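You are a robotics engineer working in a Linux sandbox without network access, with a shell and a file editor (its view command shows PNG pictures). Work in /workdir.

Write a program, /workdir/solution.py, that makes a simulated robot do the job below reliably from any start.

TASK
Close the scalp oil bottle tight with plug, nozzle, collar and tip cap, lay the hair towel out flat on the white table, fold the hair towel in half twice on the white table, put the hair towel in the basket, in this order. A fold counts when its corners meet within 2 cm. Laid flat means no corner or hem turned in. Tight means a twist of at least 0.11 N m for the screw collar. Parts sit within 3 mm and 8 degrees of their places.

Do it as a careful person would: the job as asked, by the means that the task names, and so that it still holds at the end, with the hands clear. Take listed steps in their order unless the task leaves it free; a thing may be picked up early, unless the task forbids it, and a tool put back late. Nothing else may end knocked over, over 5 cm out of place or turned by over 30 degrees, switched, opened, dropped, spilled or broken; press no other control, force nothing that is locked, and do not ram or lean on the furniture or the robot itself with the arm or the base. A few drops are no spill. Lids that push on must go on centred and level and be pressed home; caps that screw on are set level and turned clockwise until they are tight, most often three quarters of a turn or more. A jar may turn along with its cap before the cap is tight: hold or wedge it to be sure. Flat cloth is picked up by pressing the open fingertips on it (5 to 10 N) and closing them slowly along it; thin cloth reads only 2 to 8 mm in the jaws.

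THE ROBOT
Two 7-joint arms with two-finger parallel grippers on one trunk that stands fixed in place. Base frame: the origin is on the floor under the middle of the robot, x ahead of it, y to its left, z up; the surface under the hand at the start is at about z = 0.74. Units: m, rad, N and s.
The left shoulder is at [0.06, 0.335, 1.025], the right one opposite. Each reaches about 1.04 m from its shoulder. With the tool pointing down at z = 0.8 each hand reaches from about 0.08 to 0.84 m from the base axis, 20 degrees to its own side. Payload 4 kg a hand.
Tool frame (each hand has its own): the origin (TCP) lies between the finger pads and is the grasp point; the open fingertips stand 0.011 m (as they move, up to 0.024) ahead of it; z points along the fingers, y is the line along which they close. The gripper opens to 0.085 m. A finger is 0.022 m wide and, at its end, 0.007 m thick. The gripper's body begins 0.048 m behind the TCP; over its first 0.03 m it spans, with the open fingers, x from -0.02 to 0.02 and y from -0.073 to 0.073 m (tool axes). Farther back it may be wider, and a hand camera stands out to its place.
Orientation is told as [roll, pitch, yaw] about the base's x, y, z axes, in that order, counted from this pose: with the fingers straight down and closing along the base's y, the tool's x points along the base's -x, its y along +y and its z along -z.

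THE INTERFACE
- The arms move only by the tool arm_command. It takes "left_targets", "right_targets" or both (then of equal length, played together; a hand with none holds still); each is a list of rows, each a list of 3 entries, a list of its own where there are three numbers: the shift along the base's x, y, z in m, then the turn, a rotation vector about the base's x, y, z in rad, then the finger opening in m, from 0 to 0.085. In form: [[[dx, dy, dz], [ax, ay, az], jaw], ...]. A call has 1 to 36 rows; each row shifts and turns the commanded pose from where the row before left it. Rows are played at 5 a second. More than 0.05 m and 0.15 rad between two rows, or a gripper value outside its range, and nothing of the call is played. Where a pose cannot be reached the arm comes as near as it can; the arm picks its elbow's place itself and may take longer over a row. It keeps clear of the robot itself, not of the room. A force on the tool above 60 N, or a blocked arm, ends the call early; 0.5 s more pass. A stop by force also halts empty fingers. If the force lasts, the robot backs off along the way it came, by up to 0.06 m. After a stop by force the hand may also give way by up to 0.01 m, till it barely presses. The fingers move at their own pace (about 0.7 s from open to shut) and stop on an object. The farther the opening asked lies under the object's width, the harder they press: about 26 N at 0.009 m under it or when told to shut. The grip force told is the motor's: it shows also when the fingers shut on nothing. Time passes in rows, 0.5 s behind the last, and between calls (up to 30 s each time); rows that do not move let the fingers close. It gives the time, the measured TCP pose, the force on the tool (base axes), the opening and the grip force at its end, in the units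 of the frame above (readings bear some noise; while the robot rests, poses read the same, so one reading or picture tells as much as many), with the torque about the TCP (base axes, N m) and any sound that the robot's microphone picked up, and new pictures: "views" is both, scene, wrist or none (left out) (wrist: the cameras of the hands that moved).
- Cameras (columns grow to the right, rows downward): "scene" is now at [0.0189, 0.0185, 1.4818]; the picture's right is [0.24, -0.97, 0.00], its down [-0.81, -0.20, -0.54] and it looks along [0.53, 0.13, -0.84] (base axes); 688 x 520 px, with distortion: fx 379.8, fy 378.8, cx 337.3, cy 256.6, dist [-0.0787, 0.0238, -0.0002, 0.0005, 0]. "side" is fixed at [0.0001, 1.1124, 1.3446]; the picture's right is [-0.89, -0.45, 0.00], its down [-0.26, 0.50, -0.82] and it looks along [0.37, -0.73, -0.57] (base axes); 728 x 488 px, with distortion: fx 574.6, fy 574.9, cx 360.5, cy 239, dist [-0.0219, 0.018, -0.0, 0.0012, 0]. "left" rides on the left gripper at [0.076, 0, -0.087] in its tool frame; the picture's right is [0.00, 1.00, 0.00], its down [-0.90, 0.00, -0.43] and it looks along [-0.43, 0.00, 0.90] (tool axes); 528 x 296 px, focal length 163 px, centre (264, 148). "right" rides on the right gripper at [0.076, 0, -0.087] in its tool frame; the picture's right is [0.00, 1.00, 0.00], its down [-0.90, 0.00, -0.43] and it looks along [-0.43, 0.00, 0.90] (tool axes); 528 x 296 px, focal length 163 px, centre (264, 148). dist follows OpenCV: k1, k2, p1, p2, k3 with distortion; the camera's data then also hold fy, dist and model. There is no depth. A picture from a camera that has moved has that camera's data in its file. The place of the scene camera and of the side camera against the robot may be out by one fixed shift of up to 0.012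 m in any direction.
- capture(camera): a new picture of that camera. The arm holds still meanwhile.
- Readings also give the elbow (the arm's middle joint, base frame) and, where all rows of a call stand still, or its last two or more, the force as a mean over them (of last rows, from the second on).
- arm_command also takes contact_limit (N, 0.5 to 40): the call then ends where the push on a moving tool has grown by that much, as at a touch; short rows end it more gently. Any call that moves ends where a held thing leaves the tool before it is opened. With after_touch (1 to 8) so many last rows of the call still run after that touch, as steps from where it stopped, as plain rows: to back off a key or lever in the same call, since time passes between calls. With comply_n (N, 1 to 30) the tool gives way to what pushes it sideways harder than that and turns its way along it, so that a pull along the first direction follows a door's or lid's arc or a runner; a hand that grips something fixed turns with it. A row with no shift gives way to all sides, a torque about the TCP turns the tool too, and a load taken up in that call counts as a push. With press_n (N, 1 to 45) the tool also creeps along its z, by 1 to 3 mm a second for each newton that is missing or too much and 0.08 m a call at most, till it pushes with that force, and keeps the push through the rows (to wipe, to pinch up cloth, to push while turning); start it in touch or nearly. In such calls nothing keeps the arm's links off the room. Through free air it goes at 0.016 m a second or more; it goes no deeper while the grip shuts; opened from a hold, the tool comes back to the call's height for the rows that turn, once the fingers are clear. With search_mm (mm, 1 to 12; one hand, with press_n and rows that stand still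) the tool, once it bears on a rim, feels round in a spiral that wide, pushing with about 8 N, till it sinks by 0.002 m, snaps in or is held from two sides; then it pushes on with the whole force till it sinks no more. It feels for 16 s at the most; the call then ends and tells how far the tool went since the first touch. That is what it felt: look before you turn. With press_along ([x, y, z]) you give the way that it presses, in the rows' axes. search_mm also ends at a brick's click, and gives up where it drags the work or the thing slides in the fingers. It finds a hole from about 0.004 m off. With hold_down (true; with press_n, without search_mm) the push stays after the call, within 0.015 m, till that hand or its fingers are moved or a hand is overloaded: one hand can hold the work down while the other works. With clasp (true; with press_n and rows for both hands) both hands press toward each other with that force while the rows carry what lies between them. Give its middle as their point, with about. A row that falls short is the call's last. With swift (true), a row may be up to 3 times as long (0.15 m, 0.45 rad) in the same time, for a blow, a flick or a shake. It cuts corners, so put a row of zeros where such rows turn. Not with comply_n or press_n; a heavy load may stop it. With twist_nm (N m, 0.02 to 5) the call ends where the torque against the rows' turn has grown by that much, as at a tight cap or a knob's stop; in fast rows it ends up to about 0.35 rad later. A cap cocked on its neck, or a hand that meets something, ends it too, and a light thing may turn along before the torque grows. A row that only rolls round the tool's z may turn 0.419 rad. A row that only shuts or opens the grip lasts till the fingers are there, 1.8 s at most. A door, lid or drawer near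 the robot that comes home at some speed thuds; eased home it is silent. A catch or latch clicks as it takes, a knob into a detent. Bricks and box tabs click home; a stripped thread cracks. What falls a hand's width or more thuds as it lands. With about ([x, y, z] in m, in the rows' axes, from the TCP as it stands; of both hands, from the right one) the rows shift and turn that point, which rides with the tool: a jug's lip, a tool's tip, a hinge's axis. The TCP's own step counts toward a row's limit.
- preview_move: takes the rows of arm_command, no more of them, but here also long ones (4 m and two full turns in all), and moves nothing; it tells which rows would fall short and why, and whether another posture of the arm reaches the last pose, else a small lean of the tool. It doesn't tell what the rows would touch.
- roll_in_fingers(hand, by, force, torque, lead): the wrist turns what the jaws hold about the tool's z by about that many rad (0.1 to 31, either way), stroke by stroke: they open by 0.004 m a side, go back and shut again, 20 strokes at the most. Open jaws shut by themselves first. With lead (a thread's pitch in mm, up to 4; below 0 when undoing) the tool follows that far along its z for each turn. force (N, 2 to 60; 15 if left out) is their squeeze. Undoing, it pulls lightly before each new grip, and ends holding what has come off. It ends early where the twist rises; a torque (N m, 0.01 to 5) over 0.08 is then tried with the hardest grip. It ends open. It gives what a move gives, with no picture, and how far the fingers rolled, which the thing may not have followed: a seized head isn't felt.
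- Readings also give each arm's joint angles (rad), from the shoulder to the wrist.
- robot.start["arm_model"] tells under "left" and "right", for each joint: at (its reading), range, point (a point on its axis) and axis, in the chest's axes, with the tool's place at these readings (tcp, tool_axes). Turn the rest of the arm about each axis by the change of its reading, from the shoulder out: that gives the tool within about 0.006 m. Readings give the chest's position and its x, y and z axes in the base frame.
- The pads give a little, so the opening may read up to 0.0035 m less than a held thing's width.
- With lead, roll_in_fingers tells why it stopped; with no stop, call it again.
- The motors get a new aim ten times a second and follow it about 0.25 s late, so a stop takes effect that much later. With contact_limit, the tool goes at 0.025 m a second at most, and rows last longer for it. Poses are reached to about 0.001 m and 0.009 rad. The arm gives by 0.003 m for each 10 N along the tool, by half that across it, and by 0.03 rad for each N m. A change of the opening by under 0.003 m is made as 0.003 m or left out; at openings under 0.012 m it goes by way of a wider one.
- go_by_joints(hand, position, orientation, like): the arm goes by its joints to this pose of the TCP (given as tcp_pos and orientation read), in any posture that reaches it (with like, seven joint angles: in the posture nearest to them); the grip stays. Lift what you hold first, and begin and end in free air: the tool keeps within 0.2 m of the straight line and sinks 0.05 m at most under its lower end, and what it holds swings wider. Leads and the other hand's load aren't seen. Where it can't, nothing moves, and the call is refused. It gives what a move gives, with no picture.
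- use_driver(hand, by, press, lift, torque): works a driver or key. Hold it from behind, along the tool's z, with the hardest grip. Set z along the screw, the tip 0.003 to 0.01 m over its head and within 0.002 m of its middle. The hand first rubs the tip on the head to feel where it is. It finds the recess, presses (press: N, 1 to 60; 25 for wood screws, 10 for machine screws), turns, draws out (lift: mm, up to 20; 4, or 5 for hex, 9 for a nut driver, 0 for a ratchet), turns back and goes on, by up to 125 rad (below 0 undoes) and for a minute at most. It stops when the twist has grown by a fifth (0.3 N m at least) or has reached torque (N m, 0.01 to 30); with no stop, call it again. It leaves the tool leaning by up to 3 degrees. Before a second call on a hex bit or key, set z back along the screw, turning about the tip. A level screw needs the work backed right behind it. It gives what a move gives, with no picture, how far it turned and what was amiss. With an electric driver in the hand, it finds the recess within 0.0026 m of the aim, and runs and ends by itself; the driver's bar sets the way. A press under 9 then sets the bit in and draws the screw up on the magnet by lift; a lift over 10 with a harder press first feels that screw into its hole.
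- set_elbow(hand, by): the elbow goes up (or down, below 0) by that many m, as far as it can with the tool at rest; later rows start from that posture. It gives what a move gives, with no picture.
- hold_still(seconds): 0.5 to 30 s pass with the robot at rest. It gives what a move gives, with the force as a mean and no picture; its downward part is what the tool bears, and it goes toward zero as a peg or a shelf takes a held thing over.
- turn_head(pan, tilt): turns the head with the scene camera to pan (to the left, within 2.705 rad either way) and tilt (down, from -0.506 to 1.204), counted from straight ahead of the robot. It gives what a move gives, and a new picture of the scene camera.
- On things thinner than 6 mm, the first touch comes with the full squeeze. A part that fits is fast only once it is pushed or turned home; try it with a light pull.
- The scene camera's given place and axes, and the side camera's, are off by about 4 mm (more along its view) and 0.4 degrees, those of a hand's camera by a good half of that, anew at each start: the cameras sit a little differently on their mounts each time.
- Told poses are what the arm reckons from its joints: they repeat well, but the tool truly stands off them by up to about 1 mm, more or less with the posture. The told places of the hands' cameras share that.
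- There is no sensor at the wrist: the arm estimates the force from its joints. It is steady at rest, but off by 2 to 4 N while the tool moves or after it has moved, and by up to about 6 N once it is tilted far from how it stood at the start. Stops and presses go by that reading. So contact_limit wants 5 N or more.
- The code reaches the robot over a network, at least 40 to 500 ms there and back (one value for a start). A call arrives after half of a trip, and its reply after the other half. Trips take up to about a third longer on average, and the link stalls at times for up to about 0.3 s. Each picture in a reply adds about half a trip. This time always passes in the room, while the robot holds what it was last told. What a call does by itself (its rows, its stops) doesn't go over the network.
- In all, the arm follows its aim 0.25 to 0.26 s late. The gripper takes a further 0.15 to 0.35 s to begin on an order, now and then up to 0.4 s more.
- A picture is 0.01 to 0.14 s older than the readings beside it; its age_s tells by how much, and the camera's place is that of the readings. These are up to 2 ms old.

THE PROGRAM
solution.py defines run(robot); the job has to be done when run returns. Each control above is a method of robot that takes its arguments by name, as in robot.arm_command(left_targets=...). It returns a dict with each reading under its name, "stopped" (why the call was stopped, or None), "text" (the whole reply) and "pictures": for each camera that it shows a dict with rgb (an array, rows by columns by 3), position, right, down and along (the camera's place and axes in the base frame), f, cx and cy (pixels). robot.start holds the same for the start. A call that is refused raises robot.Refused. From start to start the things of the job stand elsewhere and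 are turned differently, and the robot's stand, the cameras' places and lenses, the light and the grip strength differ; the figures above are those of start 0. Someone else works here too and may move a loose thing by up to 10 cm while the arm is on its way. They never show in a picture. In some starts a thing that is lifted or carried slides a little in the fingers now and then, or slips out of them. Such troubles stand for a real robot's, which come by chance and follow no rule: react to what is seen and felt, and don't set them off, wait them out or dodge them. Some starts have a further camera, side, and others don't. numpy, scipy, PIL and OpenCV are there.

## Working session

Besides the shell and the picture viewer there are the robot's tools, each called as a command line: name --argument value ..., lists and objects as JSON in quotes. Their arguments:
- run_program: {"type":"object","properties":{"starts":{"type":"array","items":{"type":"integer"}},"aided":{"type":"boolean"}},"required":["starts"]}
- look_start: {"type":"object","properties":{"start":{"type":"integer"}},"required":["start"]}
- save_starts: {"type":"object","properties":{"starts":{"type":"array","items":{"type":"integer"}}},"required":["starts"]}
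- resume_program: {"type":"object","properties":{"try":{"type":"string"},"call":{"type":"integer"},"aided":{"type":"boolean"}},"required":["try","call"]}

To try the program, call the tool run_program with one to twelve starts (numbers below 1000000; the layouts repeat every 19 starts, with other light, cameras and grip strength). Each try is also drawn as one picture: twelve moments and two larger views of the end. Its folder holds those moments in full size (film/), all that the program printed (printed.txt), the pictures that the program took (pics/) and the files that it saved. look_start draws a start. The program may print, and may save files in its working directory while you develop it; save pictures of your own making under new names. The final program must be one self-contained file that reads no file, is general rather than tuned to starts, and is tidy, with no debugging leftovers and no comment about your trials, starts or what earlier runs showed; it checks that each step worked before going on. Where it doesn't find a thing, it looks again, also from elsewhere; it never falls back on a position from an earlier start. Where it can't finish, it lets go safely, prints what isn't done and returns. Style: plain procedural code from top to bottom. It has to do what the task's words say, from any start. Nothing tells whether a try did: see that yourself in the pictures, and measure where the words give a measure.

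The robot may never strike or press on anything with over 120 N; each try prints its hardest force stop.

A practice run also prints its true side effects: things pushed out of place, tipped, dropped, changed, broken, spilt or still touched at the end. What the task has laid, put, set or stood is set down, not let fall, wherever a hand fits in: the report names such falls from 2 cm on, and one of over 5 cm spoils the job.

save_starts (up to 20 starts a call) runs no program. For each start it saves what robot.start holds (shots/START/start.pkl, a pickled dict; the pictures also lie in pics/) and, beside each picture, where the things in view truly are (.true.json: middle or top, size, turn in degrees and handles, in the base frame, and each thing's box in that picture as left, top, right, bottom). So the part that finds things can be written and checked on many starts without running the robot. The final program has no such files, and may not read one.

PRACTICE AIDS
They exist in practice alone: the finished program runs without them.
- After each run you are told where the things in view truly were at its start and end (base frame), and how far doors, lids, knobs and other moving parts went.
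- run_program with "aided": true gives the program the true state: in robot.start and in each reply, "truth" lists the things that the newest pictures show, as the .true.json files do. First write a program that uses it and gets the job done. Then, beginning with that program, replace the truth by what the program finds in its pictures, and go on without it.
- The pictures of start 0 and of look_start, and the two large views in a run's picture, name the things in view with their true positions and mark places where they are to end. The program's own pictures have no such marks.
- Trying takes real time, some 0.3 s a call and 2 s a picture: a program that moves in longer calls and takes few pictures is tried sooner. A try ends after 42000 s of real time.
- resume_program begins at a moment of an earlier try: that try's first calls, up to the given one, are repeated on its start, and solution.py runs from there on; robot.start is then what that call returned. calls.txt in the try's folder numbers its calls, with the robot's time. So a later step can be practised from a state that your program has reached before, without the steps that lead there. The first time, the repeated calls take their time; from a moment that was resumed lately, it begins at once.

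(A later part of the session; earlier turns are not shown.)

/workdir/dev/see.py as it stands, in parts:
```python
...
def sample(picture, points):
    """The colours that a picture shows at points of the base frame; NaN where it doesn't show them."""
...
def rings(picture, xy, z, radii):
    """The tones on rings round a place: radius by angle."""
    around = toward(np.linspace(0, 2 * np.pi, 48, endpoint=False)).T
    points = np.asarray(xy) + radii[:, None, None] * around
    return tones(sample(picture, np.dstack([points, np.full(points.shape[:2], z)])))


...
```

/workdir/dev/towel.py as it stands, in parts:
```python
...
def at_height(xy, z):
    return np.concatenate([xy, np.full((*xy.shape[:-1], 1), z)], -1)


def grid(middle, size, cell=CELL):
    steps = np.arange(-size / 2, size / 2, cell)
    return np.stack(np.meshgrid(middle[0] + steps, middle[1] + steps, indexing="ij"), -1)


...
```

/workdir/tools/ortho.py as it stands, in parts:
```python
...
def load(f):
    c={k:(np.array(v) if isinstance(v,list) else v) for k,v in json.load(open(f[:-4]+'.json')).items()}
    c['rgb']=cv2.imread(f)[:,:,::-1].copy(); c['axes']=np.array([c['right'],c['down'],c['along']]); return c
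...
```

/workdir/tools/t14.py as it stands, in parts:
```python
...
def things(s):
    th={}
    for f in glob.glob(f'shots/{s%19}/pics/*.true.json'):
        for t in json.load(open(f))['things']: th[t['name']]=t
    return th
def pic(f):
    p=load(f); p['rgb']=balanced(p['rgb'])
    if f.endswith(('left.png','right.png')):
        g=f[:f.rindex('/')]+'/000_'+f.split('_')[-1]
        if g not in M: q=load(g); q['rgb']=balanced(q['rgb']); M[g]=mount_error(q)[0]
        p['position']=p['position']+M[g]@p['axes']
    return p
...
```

View /workdir/v/a.png

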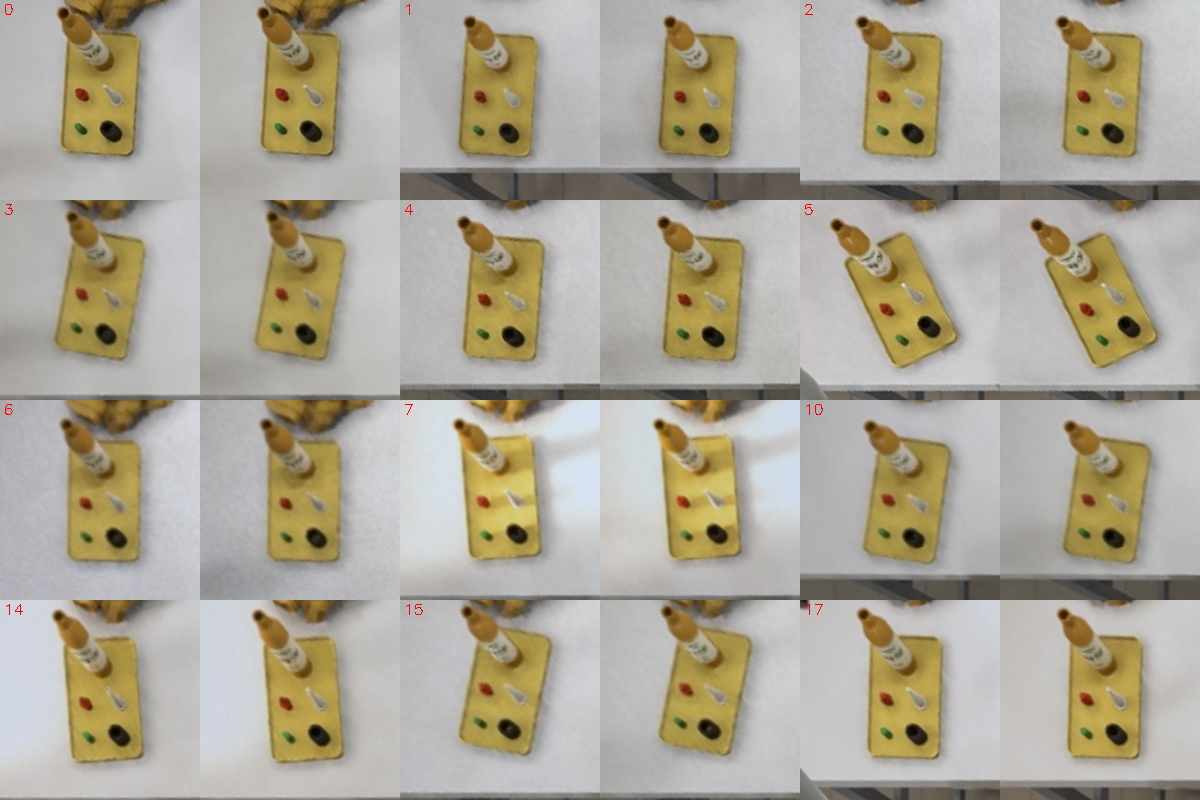

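```bash
cd /workdir; ls runs/035_start5/pics | grep png | tr '\n' ' '; cat > tools/t17.py <<'E'
from t14 import *
th=things(5); c=np.array(th['nozzle']['centre'][:2])+[0,-0.03]
ims=[]
fs=sorted(glob.glob(f'runs/035_start5/pics/*_scene.png'))
for f in fs:
    p=pic(f); xy=grid(c,0.4,0.0012); im=np.nan_to_num(sample(p,at_height(xy,0.75)))[::-1,::-1,::-1].clip(0,255).astype(np.uint8).copy(); cv2.putText(im,f[-13:],(3,14),0,.5,(0,0,255)); ims.append(im)
while len(ims)%4: ims.append(ims[0]*0)
cv2.imwrite('v/a.png',np.vstack([np.hstack(ims[i:i+4]) for i in range(0,len(ims),4)]))
E
python3 tools/t17.py
```

```text
000_left.png 000_right.png 000_scene.png 000_side.png 001_left.png 001_right.png 011_scene.png 018_left.png 018_right.png 027_scene.png 032_left.png 032_right.png 034_left.png 034_right.png 042_scene.png 049_left.png 049_right.png 053_left.png 053_right.png 059_scene.png 067_left.png 067_right.png 068_left.png 068_right.png 075_scene.png 076_left.png 076_right.png 077_left.png 077_right.png 079_left.png 079_right.png 082_left.png 082_right.png 084_left.png 084_right.png 089_left.png 089_right.png 090_left.png 090_right.png 095_left.png 095_right.png 097_right.png 104_scene.png 105_right.png 108_right.png 108_scene.png 
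```

View /workdir/v/a.png

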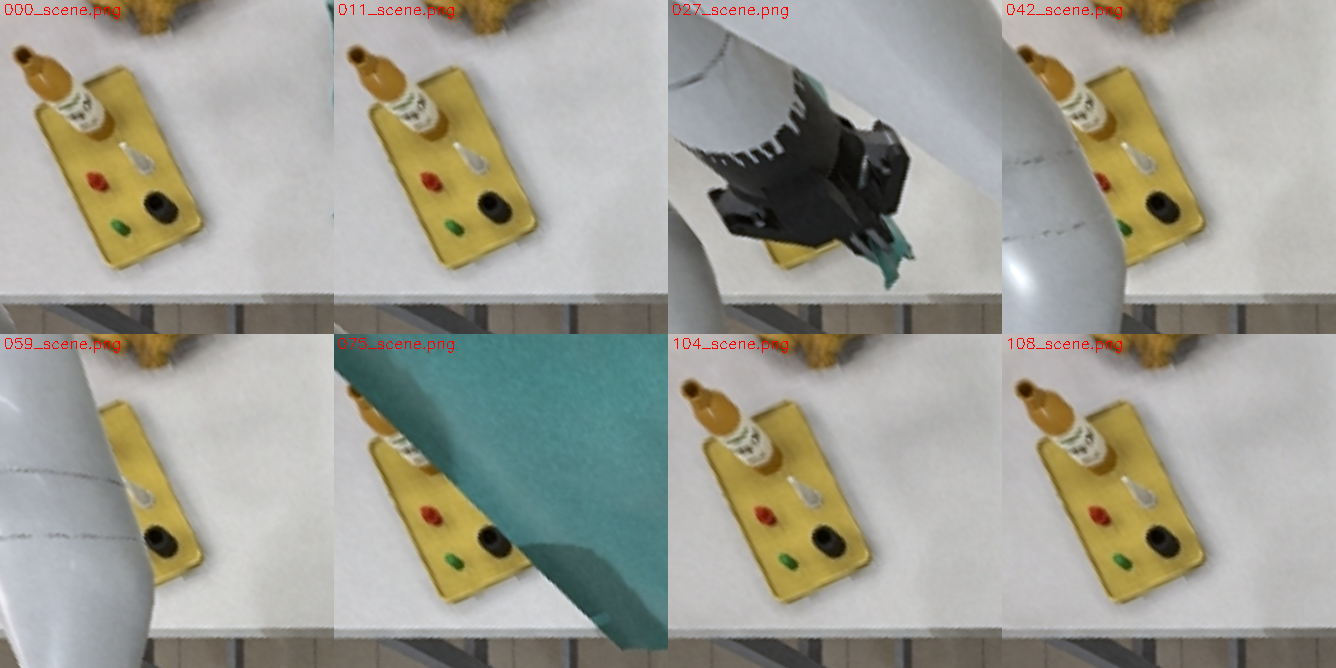

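```bash
cd /workdir; grep -c PIC runs/024_start2/printed.txt; grep PIC runs/025_start5/printed.txt | cut -c1-150; ls runs/025_start5/pics | grep png | tr '\n' ' '; cat > tools/t18.py <<'E'
from t14 import *
names={'drip plug':(.754,.007),'nozzle':(.755,.006),'screw collar':(.76,.013),'tip cap':(.756,.004),'scalp oil bottle':(.82,.018)}
for s in range(1,9):
    th=things(s); p=pic(f'runs/024_start{s}/pics/001_left.png'); out=[]
    for n,(z,r) in names.items():
        c=np.array(th[n]['centre'][:2]); t=rings(p,c,z,np.array([r*0.9,r,r*1.05]) if r>.01 else np.linspace(0,r,3)); out.append(np.median(t.reshape(-1,3),0).round(2).tolist())
    c=np.array(th['nozzle']['centre'][:2]); out.append(np.median(rings(p,c,.744,np.array([.02,.022])).reshape(-1,3),0).round(2).tolist())
    print(s,*out)
E
python3 tools/t18.py
```

```text
20
011_left.png 1 [4.17, 0.83, -0.13] [4.95, 0.06, -0.2] [4.14, 0.11, -0.36] [4.86, -0.42, -0.48] [4.81, 0.26, -0.55] [5.15, 0.12, -0.59]
2 [4.16, 0.85, -0.14] [5.03, 0.06, -0.21] [4.1, 0.12, -0.43] [4.94, -0.45, -0.49] [4.82, 0.25, -0.57] [5.17, 0.12, -0.58]
3 [4.28, 0.82, -0.13] [4.99, 0.06, -0.17] [4.14, 0.09, -0.37] [4.88, -0.4, -0.51] [4.82, 0.23, -0.5] [5.12, 0.12, -0.57]
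4 [4.31, 0.85, -0.1] [4.97, 0.07, -0.15] [4.15, 0.09, -0.37] [4.97, -0.47, -0.54] [4.82, 0.25, -0.51] [5.17, 0.11, -0.58]
5 [4.33, 0.84, -0.12] [5.12, 0.08, -0.16] [4.13, 0.1, -0.31] [4.88, -0.43, -0.55] [4.86, 0.27, -0.58] [5.16, 0.12, -0.61]
6 [4.22, 0.86, -0.09] [4.99, 0.05, -0.14] [3.95, 0.1, -0.3] [4.85, -0.48, -0.5] [4.74, 0.26, -0.56] [5.1, 0.12, -0.58]
7 [4.45, 0.88, -0.2] [5.32, 0.02, -0.15] [4.11, 0.17, -0.41] [5.04, -0.38, -0.59] [5.0, 0.25, -0.61] [5.34, 0.01, -0.59]
8 [4.38, 0.8, -0.09] [5.06, 0.07, -0.15] [4.1, 0.1, -0.29] [5.0, -0.37, -0.4] [4.81, 0.25, -0.52] [5.17, 0.12, -0.56]
```

```bash
cd /workdir; for s in 1 2 3 4 5 6 7 8; do echo "== $s"; grep -E "^(START|touch|over seat|pressed|rolled|gripped|right holds)" runs/024_start$s/printed.txt | sed -E 's/ t [0-9.]+ r [0-9]+ [lr] \[[^]]*\]//' | cut -c1-150 | awk '{printf "%s | ", $0} /over seat/{print ""}' | sed -E 's/(over seat -?[0-9]\.[0-9]{4})[0-9e-]*/\1/g' | cut -c1-330; done
```

```text
== 1
START 1 0.2 3.0 | right holds F [-1.3, -4.2, 1.7] w 0.0403 34.9 | gripped F [0.3, 0.0, 1.2] w 0.0115 35.2 | touch F [-0.7, 0.2, 1.0] w 0.0115 34.8 stopped in row 4 (left hand): the force on the tool changed by as much as was asked; the commanded pose now lie | over seat 0.0091 | 
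pressed F [-2.8, 3.3, 20.9] w 0.0115 34.9 | over seat 0.0089 | 
gripped F [0.6, 1.0, 2.6] w 0.0166 35.0 | touch F [0.7, 1.0, 0.5] w 0.0166 34.9 stopped in row 3 (left hand): the force on the tool changed by as much as was asked; the commanded pose now lies | over seat 0.0139 | 
pressed F [1.0, 1.9, 7.2] w 0.0166 34.7 | over seat 0.0132 | 
gripped F [-0.2, 0.3, 1.0] w 0.0301 35.3 | touch F [-0.2, 1.1, 0.4] w 0.0301 35.1 stopped in row 2 (left hand): the force on the tool changed by as much as was asked; the commanded pose now lie | over seat 0.0514 | 
rolled F [-1.0, 2.1, 2.1] w 0.0 24.9 heard: thud, thud fingers rolled: 2.443 strokes: 2 stopped: the grip shut on nothing | rolled F [-1.0, 2.0, 2.1] w 0.0 25.2 fingers rolled: 0.0 strokes: 0 stopped: the jaws are shut, and hold nothing | gripped F [0.2, 0.9, 1.2] w 0.0131 34.9 | touch F [-2.0, -1.2, 2.1] w 0.0131 34.5 | over se
pressed F [-3.1, 0.8, 19.9] w 0.0131 34.9 | over seat -0.0162 | 
== 2
START 2 0.3 2.0 | right holds F [2.0, 4.3, 1.6] w 0.04 35.3 | gripped F [-0.9, -1.8, 0.6] w 0.0117 37.3 | touch F [-1.2, -2.4, -0.8] w 0.0117 36.4 stopped in row 5 (left hand): the force on the tool changed by as much as was asked; the commanded pose now l | over seat 0.0080 | 
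pressed F [-4.8, -5.4, 21.0] w 0.0117 37.1 | over seat 0.0049 | 
gripped F [-1.7, -1.7, -0.9] w 0.0169 37.4 | touch F [-3.2, -3.3, -0.7] w 0.0169 37.0 stopped in row 5 (left hand): the force on the tool changed by as much as was asked; the commanded pose now l | over seat 0.0046 | 
pressed F [-3.9, -4.2, 7.2] w 0.0169 36.6 | over seat 0.0048 | 
gripped F [1.1, -2.3, -0.3] w 0.0299 36.9 | touch F [-1.4, -2.7, -0.5] w 0.0299 36.8 stopped in row 14 (left hand): the force on the tool changed by as much as was asked; the commanded pose now  | over seat -0.0001 | 
rolled F [-0.8, -1.5, 0.0] w 0.0447 0.0 heard: snap fingers rolled: 9.948 strokes: 8 | rolled F [0.6, -4.1, 0.7] w 0.0447 0.1 fingers rolled: 1.169 strokes: 3 stopped: the twist at the wrist rose to the torque asked for | gripped F [-1.6, -3.1, 1.2] w 0.0133 36.8 | touch F [-1.8, 0.7, -0.8] w 0.0133 37.0 stopped in row 6 (left h
pressed F [-4.5, -1.0, 23.5] w 0.0133 36.8 heard: snap | over seat 0.0002 | 
== 3
START 3 0.2 2.5 | right holds F [-3.5, 0.4, -2.7] w 0.04 23.7 | gripped F [-0.9, -0.1, -1.1] w 0.0116 25.6 | touch F [0.7, -1.7, -2.9] w 0.0116 24.8 stopped in row 5 (left hand): the force on the tool changed by as much as was asked; the commanded pose now li | over seat 0.0055 | 
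pressed F [-2.5, -1.7, 21.3] w 0.0116 25.0 heard: snap | over seat 0.0002 | 
gripped F [-0.7, 2.3, -0.6] w 0.0167 25.0 | touch F [-0.1, -1.0, 0.6] w 0.0167 24.7 stopped in row 5 (left hand): the force on the tool changed by as much as was asked; the commanded pose now li | over seat -0.0003 | 
pressed F [-1.8, -0.7, 7.7] w 0.0167 25.1 | over seat -0.0004 | 
gripped F [-0.9, -0.1, -0.5] w 0.0297 24.8 | touch F [-0.7, 0.2, 1.8] w 0.0292 24.1 stopped in row 14 (left hand): the force on the tool changed by as much as was asked; the commanded pose now li | over seat 0.0 | 
rolled F [-1.9, 1.1, 0.3] w 0.0443 0.0 fingers rolled: 12.252 strokes: 7 stopped: the twist at the wrist rose to the torque asked for | gripped F [-1.5, -0.7, -1.1] w 0.0132 25.3 | touch F [-1.0, -0.7, 0.8] w 0.0132 24.7 stopped in row 6 (left hand): the force on the tool changed by as much as was asked; the commanded pose now l
pressed F [-3.2, -1.2, 20.8] w 0.0127 25.0 heard: snap | over seat -0.0005 | 
== 4
START 4 0.15 3.0 | right holds F [-0.6, 2.7, 0.5] w 0.0396 40.6 | gripped F [0.4, -0.1, 1.7] w 0.0115 41.8 | touch F [0.6, 0.2, 0.6] w 0.0115 42.0 stopped in row 4 (left hand): the force on the tool changed by as much as was asked; the commanded pose now lies | over seat 0.0075 | 
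pressed F [-3.1, -1.5, 18.8] w 0.0115 41.7 heard: snap | over seat 0.0006 | 
gripped F [0.9, 0.2, -0.2] w 0.0168 41.8 | touch F [0.0, 0.6, 1.9] w 0.0168 42.1 stopped in row 5 (left hand): the force on the tool changed by as much as was asked; the commanded pose now lies | over seat -9.3333 | 
pressed F [-0.9, 0.5, 7.0] w 0.0168 42.2 | over seat -9.3333 | 
gripped F [-0.4, 0.9, 0.3] w 0.03 41.2 | touch F [0.5, 0.6, -0.5] w 0.03 41.4 stopped in row 14 (left hand): the force on the tool changed by as much as was asked; the commanded pose now lies | over seat -0.0002 | 
rolled F [-1.1, 0.5, -1.3] w 0.0449 0.1 fingers rolled: 12.13 strokes: 7 stopped: the twist at the wrist rose to the torque asked for | gripped F [-0.3, 0.4, -0.1] w 0.0132 41.1 | touch F [0.0, 1.0, 0.6] w 0.0132 41.7 stopped in row 6 (left hand): the force on the tool changed by as much as was asked; the commanded pose now lies
pressed F [-3.0, -1.1, 21.4] w 0.0132 41.8 heard: snap | over seat 0.0007 | 
== 5
START 5 0.2 2.0 | right holds F [0.5, -1.6, 2.7] w 0.0 27.4 | gripped F [-0.5, -0.5, -0.2] w 0.0115 38.0 | touch F [0.4, 1.0, 1.1] w 0.0115 37.8 | over seat -0.0040 | 
pressed F [-1.3, -0.2, 3.8] w 0.0115 37.8 | over seat -0.0479 | 
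gripped F [-0.2, 2.2, -1.8] w 0.0168 37.8 | touch F [0.1, -1.1, 1.4] w 0.0168 37.5 | over seat -0.0040 | 
pressed F [-1.3, -1.7, 0.9] w 0.0168 38.0 | over seat -0.0245 | 
gripped F [0.7, 0.3, 0.0] w 0.03 37.7 | touch F [-1.9, 1.2, 1.5] w 0.0295 38.3 | over seat -0.0040 | 
rolled F [-1.6, -2.3, 0.6] w 0.0 29.5 fingers rolled: 1.047 strokes: 1 stopped: the grip shut on nothing | rolled F [-1.5, -2.3, 0.6] w 0.0 30.1 fingers rolled: 0.0 strokes: 0 stopped: the jaws are shut, and hold nothing | gripped F [-1.7, 0.1, 1.7] w 0.0132 37.9 | touch F [-0.5, -0.1, 0.6] w 0.0132 38.2 | over seat -0.0045 | 
pressed F [-0.4, -1.1, 2.1] w 0.0132 38.0 | over seat -0.0499 | 
== 6
START 6 0.3 2.5 | right holds F [3.9, 2.8, -1.6] w 0.0402 38.7 | gripped F [-0.6, 0.8, 2.8] w 0.0117 38.8 | touch F [-1.3, -0.5, 0.7] w 0.0117 38.2 stopped in row 4 (left hand): the force on the tool changed by as much as was asked; the commanded pose now li | over seat 0.0070 | 
pressed F [-5.9, -0.6, 21.9] w 0.0117 39.2 | over seat 0.0051 | 
gripped F [-3.0, 0.5, 0.9] w 0.0168 39.4 | touch F [-1.6, 0.5, 1.3] w 0.0168 39.2 stopped in row 5 (left hand): the force on the tool changed by as much as was asked; the commanded pose now lie | over seat 0.0044 | 
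pressed F [-2.6, 0.6, 4.9] w 0.0168 38.7 | over seat 0.0043 | 
gripped F [-0.9, 1.2, 0.4] w 0.03 38.6 | touch F [-0.9, 0.5, 0.8] w 0.03 39.4 stopped in row 14 (left hand): the force on the tool changed by as much as was asked; the commanded pose now lies | over seat -0.0007 | 
rolled F [0.4, -0.2, 0.5] w 0.0449 0.0 heard: snap fingers rolled: 10.228 strokes: 8 | rolled F [-0.6, 1.5, 1.0] w 0.0445 0.0 fingers rolled: 0.838 strokes: 2 stopped: the twist at the wrist rose to the torque asked for | gripped F [-0.9, 1.0, 1.1] w 0.0133 39.2 | touch F [-1.0, 1.9, 0.9] w 0.0133 38.7 stopped in row 6 (left han
pressed F [-4.4, 0.1, 21.5] w 0.0133 39.4 heard: snap | over seat 0.0008 | 
== 7
START 7 0.2 3.0 | right holds F [-2.3, 6.5, -2.8] w 0.04 44.0 | gripped F [-0.2, -0.2, 0.3] w 0.0116 43.5 | touch F [0.5, 0.1, -1.6] w 0.0116 43.3 stopped in row 4 (left hand): the force on the tool changed by as much as was asked; the commanded pose now lie | over seat 0.0059 | 
pressed F [-4.1, 2.6, 21.1] w 0.0116 43.6 heard: snap | over seat 0.0006 | 
gripped F [-0.2, 0.1, -0.5] w 0.0168 43.6 | touch F [0.0, 0.0, 0.0] w 0.0168 44.0 stopped in row 5 (left hand): the force on the tool changed by as much as was asked; the commanded pose now lies | over seat -0.0006 | 
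pressed F [-1.5, 0.5, 7.7] w 0.0168 44.3 | over seat -0.0006 | 
gripped F [-0.7, 0.4, -0.5] w 0.03 44.1 stops so far: 1, the hardest at 60 N | touch F [0.3, 0.6, 0.2] w 0.0292 43.8 stops so far: 1, the hardest at 60 N stopped in row 14 (left hand): the force on the tool changed by as much as  | over seat 0.0006 | 
rolled F [-0.1, 0.1, -1.6] w 0.0444 0.0 stops so far: 1, the hardest at 60 N fingers rolled: 12.497 strokes: 7 stopped: the twist at the wrist rose to | gripped F [1.0, 0.0, -0.8] w 0.0132 43.4 stops so far: 1, the hardest at 60 N | touch F [0.9, -0.4, 1.0] w 0.0132 43.6 stops so far: 1, the hardest at 60 N stopped in row 6 (lef
pressed F [-2.2, 2.1, 21.4] w 0.0132 43.2 heard: snap stops so far: 1, the hardest at 60 N | over seat 0.0010 | 
== 8
START 8 0.15 2.0 | right holds F [0.2, -1.8, 1.1] w 0.04 33.7 | gripped F [-1.8, 2.0, 2.1] w 0.0112 34.1 | touch F [2.0, 0.7, -2.6] w 0.0112 33.8 stopped in row 4 (left hand): the force on the tool changed by as much as was asked; the commanded pose now lie | over seat 0.0067 | 
pressed F [-3.2, 2.0, 21.2] w 0.0112 33.8 heard: snap | over seat 0.0006 | 
gripped F [1.1, 1.1, -2.4] w 0.0164 33.7 | touch F [-0.4, 1.1, -1.9] w 0.0164 33.2 stopped in row 5 (left hand): the force on the tool changed by as much as was asked; the commanded pose now li | over seat -0.0002 | 
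pressed F [-2.5, 1.5, 8.5] w 0.0164 34.5 | over seat -0.0002 | 
gripped F [0.1, 0.8, -2.7] w 0.0291 33.4 | touch F [-0.8, 0.7, -0.5] w 0.0291 33.9 stopped in row 14 (left hand): the force on the tool changed by as much as was asked; the commanded pose now l | over seat -0.0009 | 
rolled F [-2.4, 0.7, -1.6] w 0.0444 0.1 fingers rolled: 12.252 strokes: 7 stopped: the twist at the wrist rose to the torque asked for | gripped F [-0.9, 0.9, -0.2] w 0.0132 33.7 | touch F [-0.1, 0.2, 0.0] w 0.0132 33.6 stopped in row 6 (left hand): the force on the tool changed by as much as was asked; the commanded pose now li
pressed F [-2.9, 1.2, 21.4] w 0.0132 34.5 | over seat 0.0021 | 
```

```bash
cd /workdir; for r in 026 027 028 029 033 035; do for d in runs/${r}_start*; do n=$(grep -c -i "left the tool\|left the finger\|RECOVER" $d/log.txt 2>/dev/null); if [ "${n:-0}" != 0 ]; then echo "$d: $(grep -n -i "ACTION\|left the tool\|left the finger\|RECOVER\|^FLAT\|^FOLD" $d/log.txt | sed -E 's/^[0-9]+://; s/.*(left the tool|left the fing).*/LOST/; s/ACTION (...).*/\1/; s/(FLAT|FOLD.) .*/\1/' | tr '\n' ' ')"; fi; done; done; grep -h -i -m2 "left the" runs/035_start14/log.txt runs/035_start5/log.txt | cut -c1-400
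```

```text
runs/026_start0: tip dia LOST LOST tip dia LOST LOST tip dia LOST LOST 
runs/026_start15: tip dia tip dia tip LOST dia 
runs/026_start17: tip dia tip dia LOST LOST tip dia 
runs/026_start2: tip dia hem LOST dia LOST LOST tip LOST dia 
runs/026_start4: tip dia tip dia tip LOST dia 
runs/027_start0: flat? [0.218 0.122] 0.0378 0.0447 tip flat? [0.446 0.13 ] 0.065 0.1052 dia flat? [0.385 0.154] 0.0772 0.0831 hem LOST flat? [0.417 0.24 ] 0.0408 0.0335 hem flat? [0.42  0.278] 0.0315 0.0297 hem flat? [0.437 0.288] 0.023 0.0081 hem flat? [0.441 0.293] 0.0044 0.0068 FLAT FOLD1 FOLD2 
runs/027_start10: flat? [0.213 0.118] 0.038 0.0433 tip flat? [0.271 0.25 ] 0.0778 0.1093 dia flat? [0.174 0.4  ] 0.1108 0.1883 tip flat? [0.453 0.12 ] 0.1525 0.1736 dia flat? [0.446 0.148] 0.0814 0.1464 hem LOST flat? [0.376 0.119] 0.05 0.0473 tip flat? [0.359 0.217] 0.1074 0.1212 dia 
runs/027_start17: flat? [0.208 0.107] 0.0447 0.0394 tip flat? [0.364 0.135] 0.1157 0.0932 dia flat? [0.43  0.175] 0.0674 0.0941 hem LOST flat? [0.423 0.248] 0.0357 0.0509 dia LOST flat? [0.183 0.216] 0.0745 0.0551 tip flat? [0.385 0.145] 0.1177 0.1197 dia flat? [0.309 0.191] 0.1176 0.1205 hem LOST LOST 
runs/027_start2: flat? [0.209 0.107] 0.0428 0.0393 tip flat? [0.249 0.299] 0.0947 0.1312 dia flat? [0.416 0.155] 0.0797 0.1302 hem LOST flat? [0.379 0.134] 0.1182 0.1057 tip flat? [0.391 0.149] 0.1297 0.1417 dia flat? [0.527 0.192] 1.0 0.1298 hem LOST flat? [0.387 0.125] 0.0448 0.0545 tip 
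runs/027_start3: flat? [0.216 0.122] 0.0368 0.0434 tip flat? [0.389 0.175] 0.0788 0.0988 dia flat? [0.336 0.189] 0.0759 0.0874 kep flat? [0.403 0.261] 0.0391 0.0514 hem LOST flat? [0.384 0.274] 0.017 0.0176 hem LOST flat? [0.423 0.184] 0.0918 0.1695 tip flat? [0.472 0.144] 0.0715 0.1423 dia 
runs/027_start4: flat? [0.212 0.118] 0.0385 0.043 tip flat? [0.421 0.177] 0.0885 0.158 dia flat? [0.401 0.15 ] 0.0683 0.0961 hem LOST flat? [0.421 0.266] 0.0344 0.0476 hem flat? [0.416 0.266] 0.0326 0.0457 hem flat? [0.432 0.284] 0.0296 0.0414 hem flat? [0.424 0.283] 0.0295 0.0419 hem 
runs/028_start10: START 10 {'actions': 7, 'short1': 0.05, 'shift': 0.009, 'fold2': 'lay', 'short2': 0.06, 'off2': 0.012, 'nose': 0.022, 'high': 0.84} flat? [0.213 0.117] 0.0398 0.0436 tip flat? [0.305 0.223] 0.0864 0.1227 dia flat? [0.455 0.095] 0.0476 0.0474 tip flat? [0.48  0.092] 0.0919 0.105 dia LOST flat? [0.369 0.166] 0.1148 0.1506 dra flat? [0.397 0.232] 0.0395 0.0367 tip flat? [0.392 0.153] 0.1052 0.1216 dia 
runs/028_start2: START 2 {'actions': 7, 'short1': 0.05, 'shift': 0.009, 'fold2': 'crease', 'short2': 0.075, 'off2': 0.012, 'nose': 0.022, 'high': 0.88} flat? [0.21  0.109] 0.0433 0.0401 tip flat? [0.384 0.174] 0.1284 0.1327 dia flat? [0.481 0.121] 0.1382 0.1886 tip LOST flat? [0.479 0.136] 0.0919 0.1581 dia flat? [0.427 0.136] 0.1189 0.1253 dra flat? [0.393 0.238] 0.0457 0.0218 tip flat? [0.444 0.12 ] 0.1015 0.1063 dia 
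runs/029_start0: START 0 {'actions': 9, 'depth': 0.013, 'depth2': 0.015, 'kind': 'over', 'short1': 0.045, 'shift': 0.0, 'short2': 0.05, 'nose': 0.022, 'high': 0.84} flat? [0.218 0.123] 0.0365 0.0452 tip flat? [0.424 0.146] 0.1218 0.1233 dia flat? [0.359 0.198] 0.1466 0.1665 tip flat? [0.466 0.153] 0.1306 0.1606 dia flat? [0.488 0.148] 0.0737 0.1592 hem LOST flat? [0.428 0.248] 0.0435 0.046 dia flat? [0.435 0.18 ] 0.0586 0.0835 hem flat? [0.421 0.286] 0.0169 0.0209 hem flat? [0.421 0.294] 0.0059 0.0047 hem 
runs/029_start10: START 10 {'actions': 9, 'depth': 0.025, 'depth2': 0.015, 'kind': 'lay', 'short1': 0.045, 'shift': 0.0, 'short2': 0.07, 'nose': 0.022, 'high': 0.84} flat? [0.213 0.117] 0.0395 0.0433 tip flat? [0.482 0.136] 0.1013 0.1285 dia flat? [0.444 0.145] 0.0726 0.0728 hem flat? [0.428 0.248] 0.0315 0.0401 hem flat? [0.445 0.284] 0.0232 0.0237 hem flat? [0.413 0.289] 0.0104 0.0045 hem LOST flat? [0.417 0.29 ] 0.0197 0.0207 hem LOST flat? [0.409 0.289] 0.0228 0.0194 hem flat? [0.422 0.286] 0.0187 0.0098 hem 
runs/029_start14: START 14 {'actions': 9, 'depth': 0.013, 'depth2': 0.024, 'kind': 'lay', 'short1': 0.045, 'shift': 0.015, 'short2': 0.07, 'nose': 0.022, 'high': 0.88} flat? [0.207 0.108] 0.044 0.0389 tip LOST RECOVER flat? [0.135 0.222] 0.0461 0.044 tip flat? [0.224 0.3  ] 0.0961 0.1174 dia flat? [0.333 0.242] 0.1141 0.1383 tip flat? [0.515 0.235] 1.0 0.1513 dia flat? [0.352 0.17 ] 0.0892 0.124 tip flat? [0.465 0.15 ] 0.1094 0.1955 dia flat? [0.404 0.177] 0.0628 0.0571 hem flat? [0.404 0.194] 0.0498 0.0642 hem 
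runs/029_start15: START 15 {'actions': 9, 'depth': 0.019, 'depth2': 0.015, 'kind': 'over', 'short1': 0.06, 'shift': 0.015, 'short2': 0.07, 'nose': 0.022, 'high': 0.88} flat? [0.211 0.113] 0.0396 0.0422 tip flat? [0.468 0.107] 0.0466 0.0627 dia flat? [0.485 0.137] 0.0814 0.1766 hem flat? [0.395 0.224] 0.0622 0.0367 hem flat? [0.398 0.217] 0.0582 0.0311 hem flat? [0.401 0.207] 0.0593 0.0259 hem flat? [0.401 0.206] 0.0586 0.0282 tip flat? [0.325 0.222] 0.1034 0.1044 dia LOST flat? [0.447 0.162] 0.1098 0.1573 dia 
runs/029_start5: START 5 {'actions': 9, 'depth': 0.025, 'depth2': 0.024, 'kind': 'over', 'short1': 0.045, 'shift': 0.015, 'short2': 0.05, 'nose': 0.022, 'high': 0.88} flat? [0.207 0.113] 0.0394 0.0418 tip flat? [0.378 0.117] 0.115 0.1005 dia flat? [0.463 0.149] 0.1224 0.1583 hem flat? [0.419 0.237] 0.0312 0.0315 hem flat? [0.428 0.25 ] 0.0342 0.0482 hem flat? [0.433 0.255] 0.0385 0.0545 hem flat? [0.438 0.243] 0.0342 0.0166 hem flat? [0.428 0.248] 0.0307 0.0117 hem flat? [0.428 0.251] 0.0284 0.0159 hem LOST 
runs/029_start6: START 6 {'actions': 9, 'depth': 0.013, 'depth2': 0.015, 'kind': 'over', 'short1': 0.06, 'shift': 0.015, 'short2': 0.07, 'nose': 0.022, 'high': 0.84} flat? [0.216 0.12 ] 0.0385 0.0441 tip flat? [0.421 0.202] 0.1005 0.16 dia flat? [0.49  0.151] 0.0757 0.1501 hem flat? [0.422 0.246] 0.0462 0.0326 hem flat? [0.45  0.289] 0.0054 0.0074 FLAT LOST 
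runs/029_start7: START 7 {'actions': 9, 'depth': 0.019, 'depth2': 0.024, 'kind': 'over', 'short1': 0.06, 'shift': 0.008, 'short2': 0.07, 'nose': 0.022, 'high': 0.84} flat? [0.21  0.112] 0.0425 0.0428 tip flat? [0.481 0.095] 0.0473 0.0769 dia LOST flat? [0.151 0.426] 0.1156 0.1854 tip flat? [0.498 0.1  ] 0.0746 0.1163 dia flat? [0.336 0.186] 0.1476 0.1264 hem flat? [0.427 0.266] 0.0364 0.051 hem flat? [0.437 0.278] 0.0091 0.0111 FLAT FOLD1 FOLD2 
runs/033_start10: flat? [0.145 0.159 0.28  0.134] 0.0355 tip flat? [0.511 0.089 0.498 0.189] 0.0852 dia LOST flat? [0.541 0.223 0.185 0.226] 0.0426 hem flat? [0.403 0.261 0.463 0.235] 0.0287 hem flat? [0.453 0.295 0.452 0.291] 0.0067 FLAT FOLD1 FOLD2 
runs/033_start15: flat? [0.146 0.159 0.279 0.134] 0.0346 tip flat? [0.42  0.179 0.521 0.183] 0.0437 dia flat? [0.546 0.173 0.227 0.238] 0.047 hem LOST flat? [0.391 0.263 0.468 0.249] 0.028 hem flat? [0.391 0.262 0.468 0.25 ] 0.0273 hem flat? [0.391 0.263 0.468 0.25 ] 0.0277 hem flat? [0.391 0.263 0.468 0.25 ] 0.0279 tip flat? [0.312 0.228 0.562 0.184] 0.0426 dia LOST flat? [0.507 0.101 0.38  0.209] 0.0863 hem 
runs/033_start17: flat? [0.144 0.158 0.276 0.131] 0.0346 tip flat? [0.194 0.318 0.522 0.171] 0.0476 dia LOST flat? [0.538 0.316 0.072 0.232] 0.0431 hem flat? [0.391 0.281 0.462 0.245] 0.0364 hem flat? [0.454 0.293 0.451 0.289] 0.0088 FLAT FOLD1 
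runs/035_start0: flat? [0.144 0.161 0.281 0.134] 0.0355 tip flat? [0.38  0.174 0.534 0.162] 0.0417 dia LOST flat? [0.538 0.28  0.046 0.272] 0.0654 hem LOST flat? [0.398 0.278 0.446 0.259] 0.0374 hem flat? [0.451 0.293 0.455 0.295] 0.0059 FLAT FOLD1 FOLD2 
runs/035_start15: flat? [0.145 0.16  0.28  0.135] 0.0346 tip flat? [0.488 0.116 0.467 0.201] 0.0516 dia LOST flat? [0.52  0.215 0.184 0.22 ] 0.0418 hem flat? [0.399 0.222 0.453 0.235] 0.0295 dia flat? [0.546 0.229 0.262 0.247] 0.0265 hem flat? [0.448 0.297 0.455 0.282] 0.009 hem flat? [0.337 0.28  0.289 0.152] 0.1149 tip flat? [0.403 0.289 0.264 0.324] 0.0314 hem flat? [0.454 0.295 0.456 0.294] 0.0058 FLAT FOLD1 FOLD2 
```

```bash
cd /workdir; grep -A3 -i "elbow" runs/035_start15/log.txt | cut -c1-260 | head -50
```

```text
elbow [0.4231, 0.514, 1.1321]
   closer left [784.1 371.2] [1.9 3.1]
   closer right [330.6 355.2] [-2.6  3.9]
pinched t 205.8 r 2522 l [0.76, 0.358, 0.767, -3.109, 0.004, -0.182] F [0.3, -1.1, 7.7] w 0.004 27.4
--
elbow [0.4381, 0.4961, 1.1051]
elbow [0.406, 0.378, 1.2601] [-0.12, 0.981, -0.225, 0.871, 0.202, 1.148, -0.056]
   look 7 228.9 [[319, 94, 743], [330, 389, 743], [778, 381, 750], [774, 95, 743]] 0.99 box [[330, 389], [319, 94], [774, 95], [778, 381]] top 0.75
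   quad [[432, 209], [747, 90], [753, 370], [464, 357]] 0.1149 tips [([0.39, 0.197], 0.99), ([0.512, 0.178], 2.28), ([0.556, 0.093], 1.08), ([0.771, 0.096], 1.69), ([0.773, 0.379], 1.73), ([0.452, 0.377], 1.67)] hems [(3.1, 0.018)]
flat? [0.337 0.28  0.289 0.152] 0.1149
```

```bash
cd /workdir; python3 - <<'E'
import json,glob,numpy as np
for f in sorted(glob.glob('runs/035_start15/pics/*_left.json')):
    d=json.load(open(f)); p=np.array(d['position'])
    if p[2]>1.05:
        g=f.replace('left','right'); r=json.load(open(g))['position'] if glob.glob(g) else None
        print(f[-13:],p.round(3),np.round(d['right'],2),np.round(d['along'],2),r)
E
sed -n 88,125p runs/035_start15/calls.txt | tr '\n' ';'; grep -n "look [6-9]" -B4 runs/035_start15/log.txt | cut -c1-330
```

```text
000_left.json [0.261 0.484 1.175] [-0.  1.  0.] [ 0.43  0.   -0.9 ] [0.3003, 0.0213, 1.1871]
001_left.json [0.529 0.36  1.207] [ 1.  0. -0.] [-0.   -0.43 -0.9 ] [0.5269, -0.0855, 1.1064]
018_left.json [0.556 0.334 1.206] [1. 0. 0.] [ 0.   -0.43 -0.9 ] [0.5271, -0.085, 1.1067]
033_left.json [0.555 0.334 1.207] [1. 0. 0.] [ 0.   -0.43 -0.9 ] [0.5277, -0.0864, 1.1082]
049_left.json [0.555 0.334 1.206] [ 1. -0.  0.] [-0.   -0.43 -0.9 ] [0.5272, -0.0864, 1.1073]
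062_left.json [0.554 0.334 1.206] [1.   0.01 0.  ] [ 0.   -0.43 -0.9 ] [0.5268, -0.0866, 1.1081]
076_left.json [0.554 0.334 1.208] [ 1.  0. -0.] [ 0.   -0.43 -0.9 ] [0.5282, -0.0863, 1.1063]
100_left.json [0.518 0.258 1.052] [ 0.51 -0.86  0.  ] [-0.37 -0.22 -0.9 ] [0.431, 0.3129, 1.0327]
114_left.json [0.554 0.333 1.206] [ 1. -0. -0.] [-0.   -0.43 -0.9 ] [0.527, -0.0847, 1.1058]
129_left.json [0.474 0.334 1.106] [ 1.   -0.   -0.01] [-0.01 -0.43 -0.9 ] [0.5271, -0.0858, 1.1067]
140_left.json [0.475 0.404 1.066] [1.   0.01 0.  ] [ 0.   -0.43 -0.9 ] [0.5269, -0.0864, 1.1071]
88 295.2 s arm_command;89 296.9 s arm_command;90 301.7 s arm_command;91 302.9 s arm_command;92 308.3 s arm_command;93 309.8 s arm_command;94 317.7 s arm_command;95 319.2 s arm_command;96 323.8 s arm_command;97 325.6 s arm_command;98 327.1 s arm_command;99 329.8 s arm_command;100 335.1 s arm_command;101 336.9 s arm_command;102 343.4 s arm_command;103 345.1 s arm_command;104 348.0 s arm_command;105 350.9 s arm_command;106 352.5 s arm_command;107 354.7 s arm_command;108 357.2 s arm_command;109 362.8 s arm_command;110 365.2 s arm_command;111 369.1 s arm_command;112 370.6 s arm_command;113 376.4 s arm_command;114 377.9 s arm_command;115 383.5 s arm_command;116 385.0 s arm_command;117 390.3 s arm_command;118 392.1 s arm_command;119 393.6 s arm_command;120 396.6 s arm_command;51-carry [([0.343, 0.318, 0.792, -1.475, -0.003, 0.009], 0.0044, [0.0, -0.9, -0.9]), ([0.358, 0.12, 0.791, -4.618, -0.002, 0.004], 0.0068, [-1.2, -1.2, -1.1])]
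52-carry [([0.814, 0.318, 1.208, -1.568, -0.009, -0.615], 0.0044, [0.8, -1.4, -0.5]), ([0.811, 0.12, 1.21, -4.712, 0.499, -0.819], 0.0064, [-0.4, -1.2, -1.6])]
53-   hang 168.5 [[832, 94, 1171], [816, 346, 1180], [836, 357, 768], [795, 89, 787]] 0.08 box [[798, 84], [856, 104], [842, 357], [809, 352]] top 1.21
54-carry [([0.365, 0.317, 0.774, -1.569, 0.0, -0.002], 0.0044, [0.8, -2.1, -0.2]), ([0.362, 0.121, 0.774, -4.719, -0.002, -0.005], 0.0064, [-0.7, -0.4, -0.3])]
55:   look 6 186.4 [[330, 73, 743], [330, 354, 743], [785, 371, 744], [781, 76, 743]] 1.0 box [[330, 354], [330, 73], [781, 76], [785, 371]] top 0.753
--
66-   hang 212.4 [[322, 57, 771], [328, 58, 1031], [783, 54, 1042], [774, 78, 772]] 0.09 box [[322, 57], [324, 49], [768, 27], [774, 78]] top 1.049
67-carry [([0.757, 0.353, 0.774, -3.147, 0.001, -0.159], 0.0036, [-0.7, -1.8, 1.9]), ([0.354, 0.353, 0.774, -2.895, 0.089, -0.038], 0.006, [1.0, 0.3, 2.0])]
68-elbow [0.4381, 0.4961, 1.1051]
69-elbow [0.406, 0.378, 1.2601] [-0.12, 0.981, -0.225, 0.871, 0.202, 1.148, -0.056]
70:   look 7 228.9 [[319, 94, 743], [330, 389, 743], [778, 381, 750], [774, 95, 743]] 0.99 box [[330, 389], [319, 94], [774, 95], [778, 381]] top 0.75
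--
72-flat? [0.337 0.28  0.289 0.152] 0.1149
73-ACTION tip
74-pinched t 240.3 r 2788 l [0.431, 0.21, 0.772, -2.838, 0.002, 0.001] F [1.0, 0.3, 0.7] w 0.0 20.8
75-MISSED
76:   look 8 245.8 [[319, 94, 743], [330, 389, 743], [778, 381, 750], [774, 95, 743]] 0.99 box [[330, 389], [319, 94], [774, 95], [778, 381]] top 0.75
--
85-carry [([0.337, 0.362, 0.792, -1.599, -0.002, 0.002], 0.0048, [-0.1, -3.0, -0.7]), ([0.335, 0.117, 0.79, -1.604, -0.005, 0.002], 0.0044, [-0.4, 2.3, 1.4])]
86-carry [([0.81, 0.341, 1.209, -1.566, 0.005, -0.611], 0.0048, [0.3, 0.0, -0.8]), ([0.814, 0.095, 1.21, -1.573, 0.463, -0.81], 0.0044, [-1.3, 0.1, -1.2])]
87-   hang 274.3 [[832, 82, 1184], [823, 369, 1191], [830, 362, 769], [820, 68, 782]] 0.07 box [[814, 368], [820, 68], [850, 87], [828, 368]] top 1.209
88-carry [([0.361, 0.342, 0.774, -1.574, -0.003, -0.01], 0.0048, [1.1, -2.2, -0.3]), ([0.366, 0.097, 0.774, -1.574, -0.001, -0.009], 0.0044, [-0.5, 0.3, -0.2])]
89:   look 9 291.3 [[331, 73, 743], [325, 365, 743], [782, 378, 748], [787, 83, 743]] 1.0 box [[325, 365], [331, 73], [787, 83], [782, 378]] top 0.748
```

```bash
cd /workdir; python3 - <<'E'
import json,glob,numpy as np
for f in sorted(glob.glob('runs/035_start15/pics/0[6-9]*_left.json')+glob.glob('runs/035_start15/pics/10*_left.json')):
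    d=json.load(open(f)); p=np.array(d['position'])
    g=f.replace('left','right'); r=json.load(open(g)) if glob.glob(g) else None
    print(f[-13:],p.round(3),np.round(d['right'],2),np.round(d['along'],2),r and (np.round(r['position'],3),np.round(r['right'],2)))
E
sed -n 56,84p runs/035_start15/log.txt | cut -c1-220; grep -c . runs/035_start15/calls.txt; sed -n 76,100p runs/035_start15/calls.txt | tr '\n' ';'
```

```text
062_left.json [0.554 0.334 1.206] [1.   0.01 0.  ] [ 0.   -0.43 -0.9 ] (array([ 0.527, -0.087,  1.108]), array([ 0.48, -0.88, -0.  ]))
063_left.json [0.342 0.383 0.936] [ 1.    0.09 -0.  ] [ 0.04 -0.44 -0.9 ] (array([0.374, 0.047, 0.936]), array([-1.  , -0.09,  0.  ]))
076_left.json [0.554 0.334 1.208] [ 1.  0. -0.] [ 0.   -0.43 -0.9 ] (array([ 0.528, -0.086,  1.106]), array([ 0.47, -0.88, -0.01]))
080_left.json [0.812 0.36  0.951] [ 0.03 -1.    0.  ] [-0.24 -0.01 -0.97] (array([0.419, 0.359, 0.949]), array([ 0.29, -0.96,  0.  ]))
093_left.json [0.826 0.352 1.005] [-0.   -1.   -0.01] [-0.36  0.01 -0.93] (array([0.419, 0.354, 1.024]), array([ 0.25, -0.96, -0.16]))
100_left.json [0.518 0.258 1.052] [ 0.51 -0.86  0.  ] [-0.37 -0.22 -0.9 ] (array([0.431, 0.313, 1.033]), array([ 0.27, -0.95, -0.14]))
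102_left.json [0.347 0.434 0.936] [ 1.   -0.03 -0.  ] [-0.02 -0.43 -0.9 ] (array([0.341, 0.199, 0.937]), array([ 1.  , -0.03,  0.  ]))
   quad [[334, 77], [782, 78], [788, 375], [333, 359]] 0.009 tips [([0.335, 0.078], 1.59), ([0.777, 0.079], 1.74), ([0.782, 0.368], 1.75), ([0.333, 0.351], 1.72)] hems [(1.6, 0.014), (3.1, 0.017), (-1.5, 0.017), (0.0, 0.
flat? [0.448 0.297 0.455 0.282] 0.009
ACTION hem -1.6 True 0.017 -0.001 [1.75, 1.72]
elbow [0.4231, 0.514, 1.1321]
   closer left [784.1 371.2] [1.9 3.1]
   closer right [330.6 355.2] [-2.6  3.9]
pinched t 205.8 r 2522 l [0.76, 0.358, 0.767, -3.109, 0.004, -0.182] F [0.3, -1.1, 7.7] w 0.004 27.4
pinched t 205.8 r 2522 r [0.361, 0.347, 0.768, -2.857, 0.043, -0.141] F [-0.5, -2.4, 8.1] w 0.0064 5.8
carry [([0.757, 0.362, 0.788, -3.108, 0.009, -0.174], 0.0036, [-2.4, -1.4, -0.7]), ([0.357, 0.346, 0.787, -2.853, 0.087, -0.036], 0.006, [0.3, -0.8, 1.2])]
carry [([0.753, 0.059, 1.054, -3.149, -0.208, -0.542], 0.0036, [-3.8, -0.2, -1.0]), ([0.355, 0.06, 1.052, -2.894, 0.002, -0.0], 0.006, [3.4, 1.2, 0.8])]
   hang 212.4 [[322, 57, 771], [328, 58, 1031], [783, 54, 1042], [774, 78, 772]] 0.09 box [[322, 57], [324, 49], [768, 27], [774, 78]] top 1.049
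carry [([0.757, 0.353, 0.774, -3.147, 0.001, -0.159], 0.0036, [-0.7, -1.8, 1.9]), ([0.354, 0.353, 0.774, -2.895, 0.089, -0.038], 0.006, [1.0, 0.3, 2.0])]
elbow [0.4381, 0.4961, 1.1051]
elbow [0.406, 0.378, 1.2601] [-0.12, 0.981, -0.225, 0.871, 0.202, 1.148, -0.056]
   look 7 228.9 [[319, 94, 743], [330, 389, 743], [778, 381, 750], [774, 95, 743]] 0.99 box [[330, 389], [319, 94], [774, 95], [778, 381]] top 0.75
   quad [[432, 209], [747, 90], [753, 370], [464, 357]] 0.1149 tips [([0.39, 0.197], 0.99), ([0.512, 0.178], 2.28), ([0.556, 0.093], 1.08), ([0.771, 0.096], 1.69), ([0.773, 0.379], 1.73), ([0.452, 0.377], 1.67)] hems [(3
flat? [0.337 0.28  0.289 0.152] 0.1149
ACTION tip
pinched t 240.3 r 2788 l [0.431, 0.21, 0.772, -2.838, 0.002, 0.001] F [1.0, 0.3, 0.7] w 0.0 20.8
MISSED
   look 8 245.8 [[319, 94, 743], [330, 389, 743], [778, 381, 750], [774, 95, 743]] 0.99 box [[330, 389], [319, 94], [774, 95], [778, 381]] top 0.75
   quad [[321, 93], [723, 90], [577, 338], [325, 417]] 0.0314 tips [([0.322, 0.097], 1.64), ([0.719, 0.094], 1.15), ([0.55, 0.382], 2.15), ([0.331, 0.385], 1.71)] hems [(1.6, 0.073), (-0.0, 0.012)]
straightened left [0.271, 0.461, 0.241, 1.026, -0.105, 1.665, -1.635]
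flat? [0.403 0.289 0.264 0.324] 0.0314
ACTION hem 0.0 True 0.012 0.003 [1.71, 1.64]
   closer left [325.5 388.1] [-5.9  2.7]
   closer right [320.5  93.5] [-1.6 -3.9]
pinched t 265.5 r 2943 l [0.342, 0.36, 0.767, -1.6, 0.005, -0.011] F [1.6, -0.5, 7.9] w 0.006 13.1
pinched t 265.5 r 2943 r [0.338, 0.121, 0.767, -1.605, 0.009, -0.004] F [0.6, -1.8, 9.4] w 0.0048 28.0
120
76 252.1 s go_by_joints;77 255.1 s arm_command;78 256.9 s arm_command;79 265.5 s arm_command;80 267.1 s arm_command;81 272.9 s arm_command;82 274.3 s arm_command;83 282.2 s arm_command;84 284.7 s arm_command;85 286.5 s arm_command;86 288.0 s arm_command;87 291.3 s arm_command;88 295.2 s arm_command;89 296.9 s arm_command;90 301.7 s arm_command;91 302.9 s arm_command;92 308.3 s arm_command;93 309.8 s arm_command;94 317.7 s arm_command;95 319.2 s arm_command;96 323.8 s arm_command;97 325.6 s arm_command;98 327.1 s arm_command;99 329.8 s arm_command;100 335.1 s arm_command;
```

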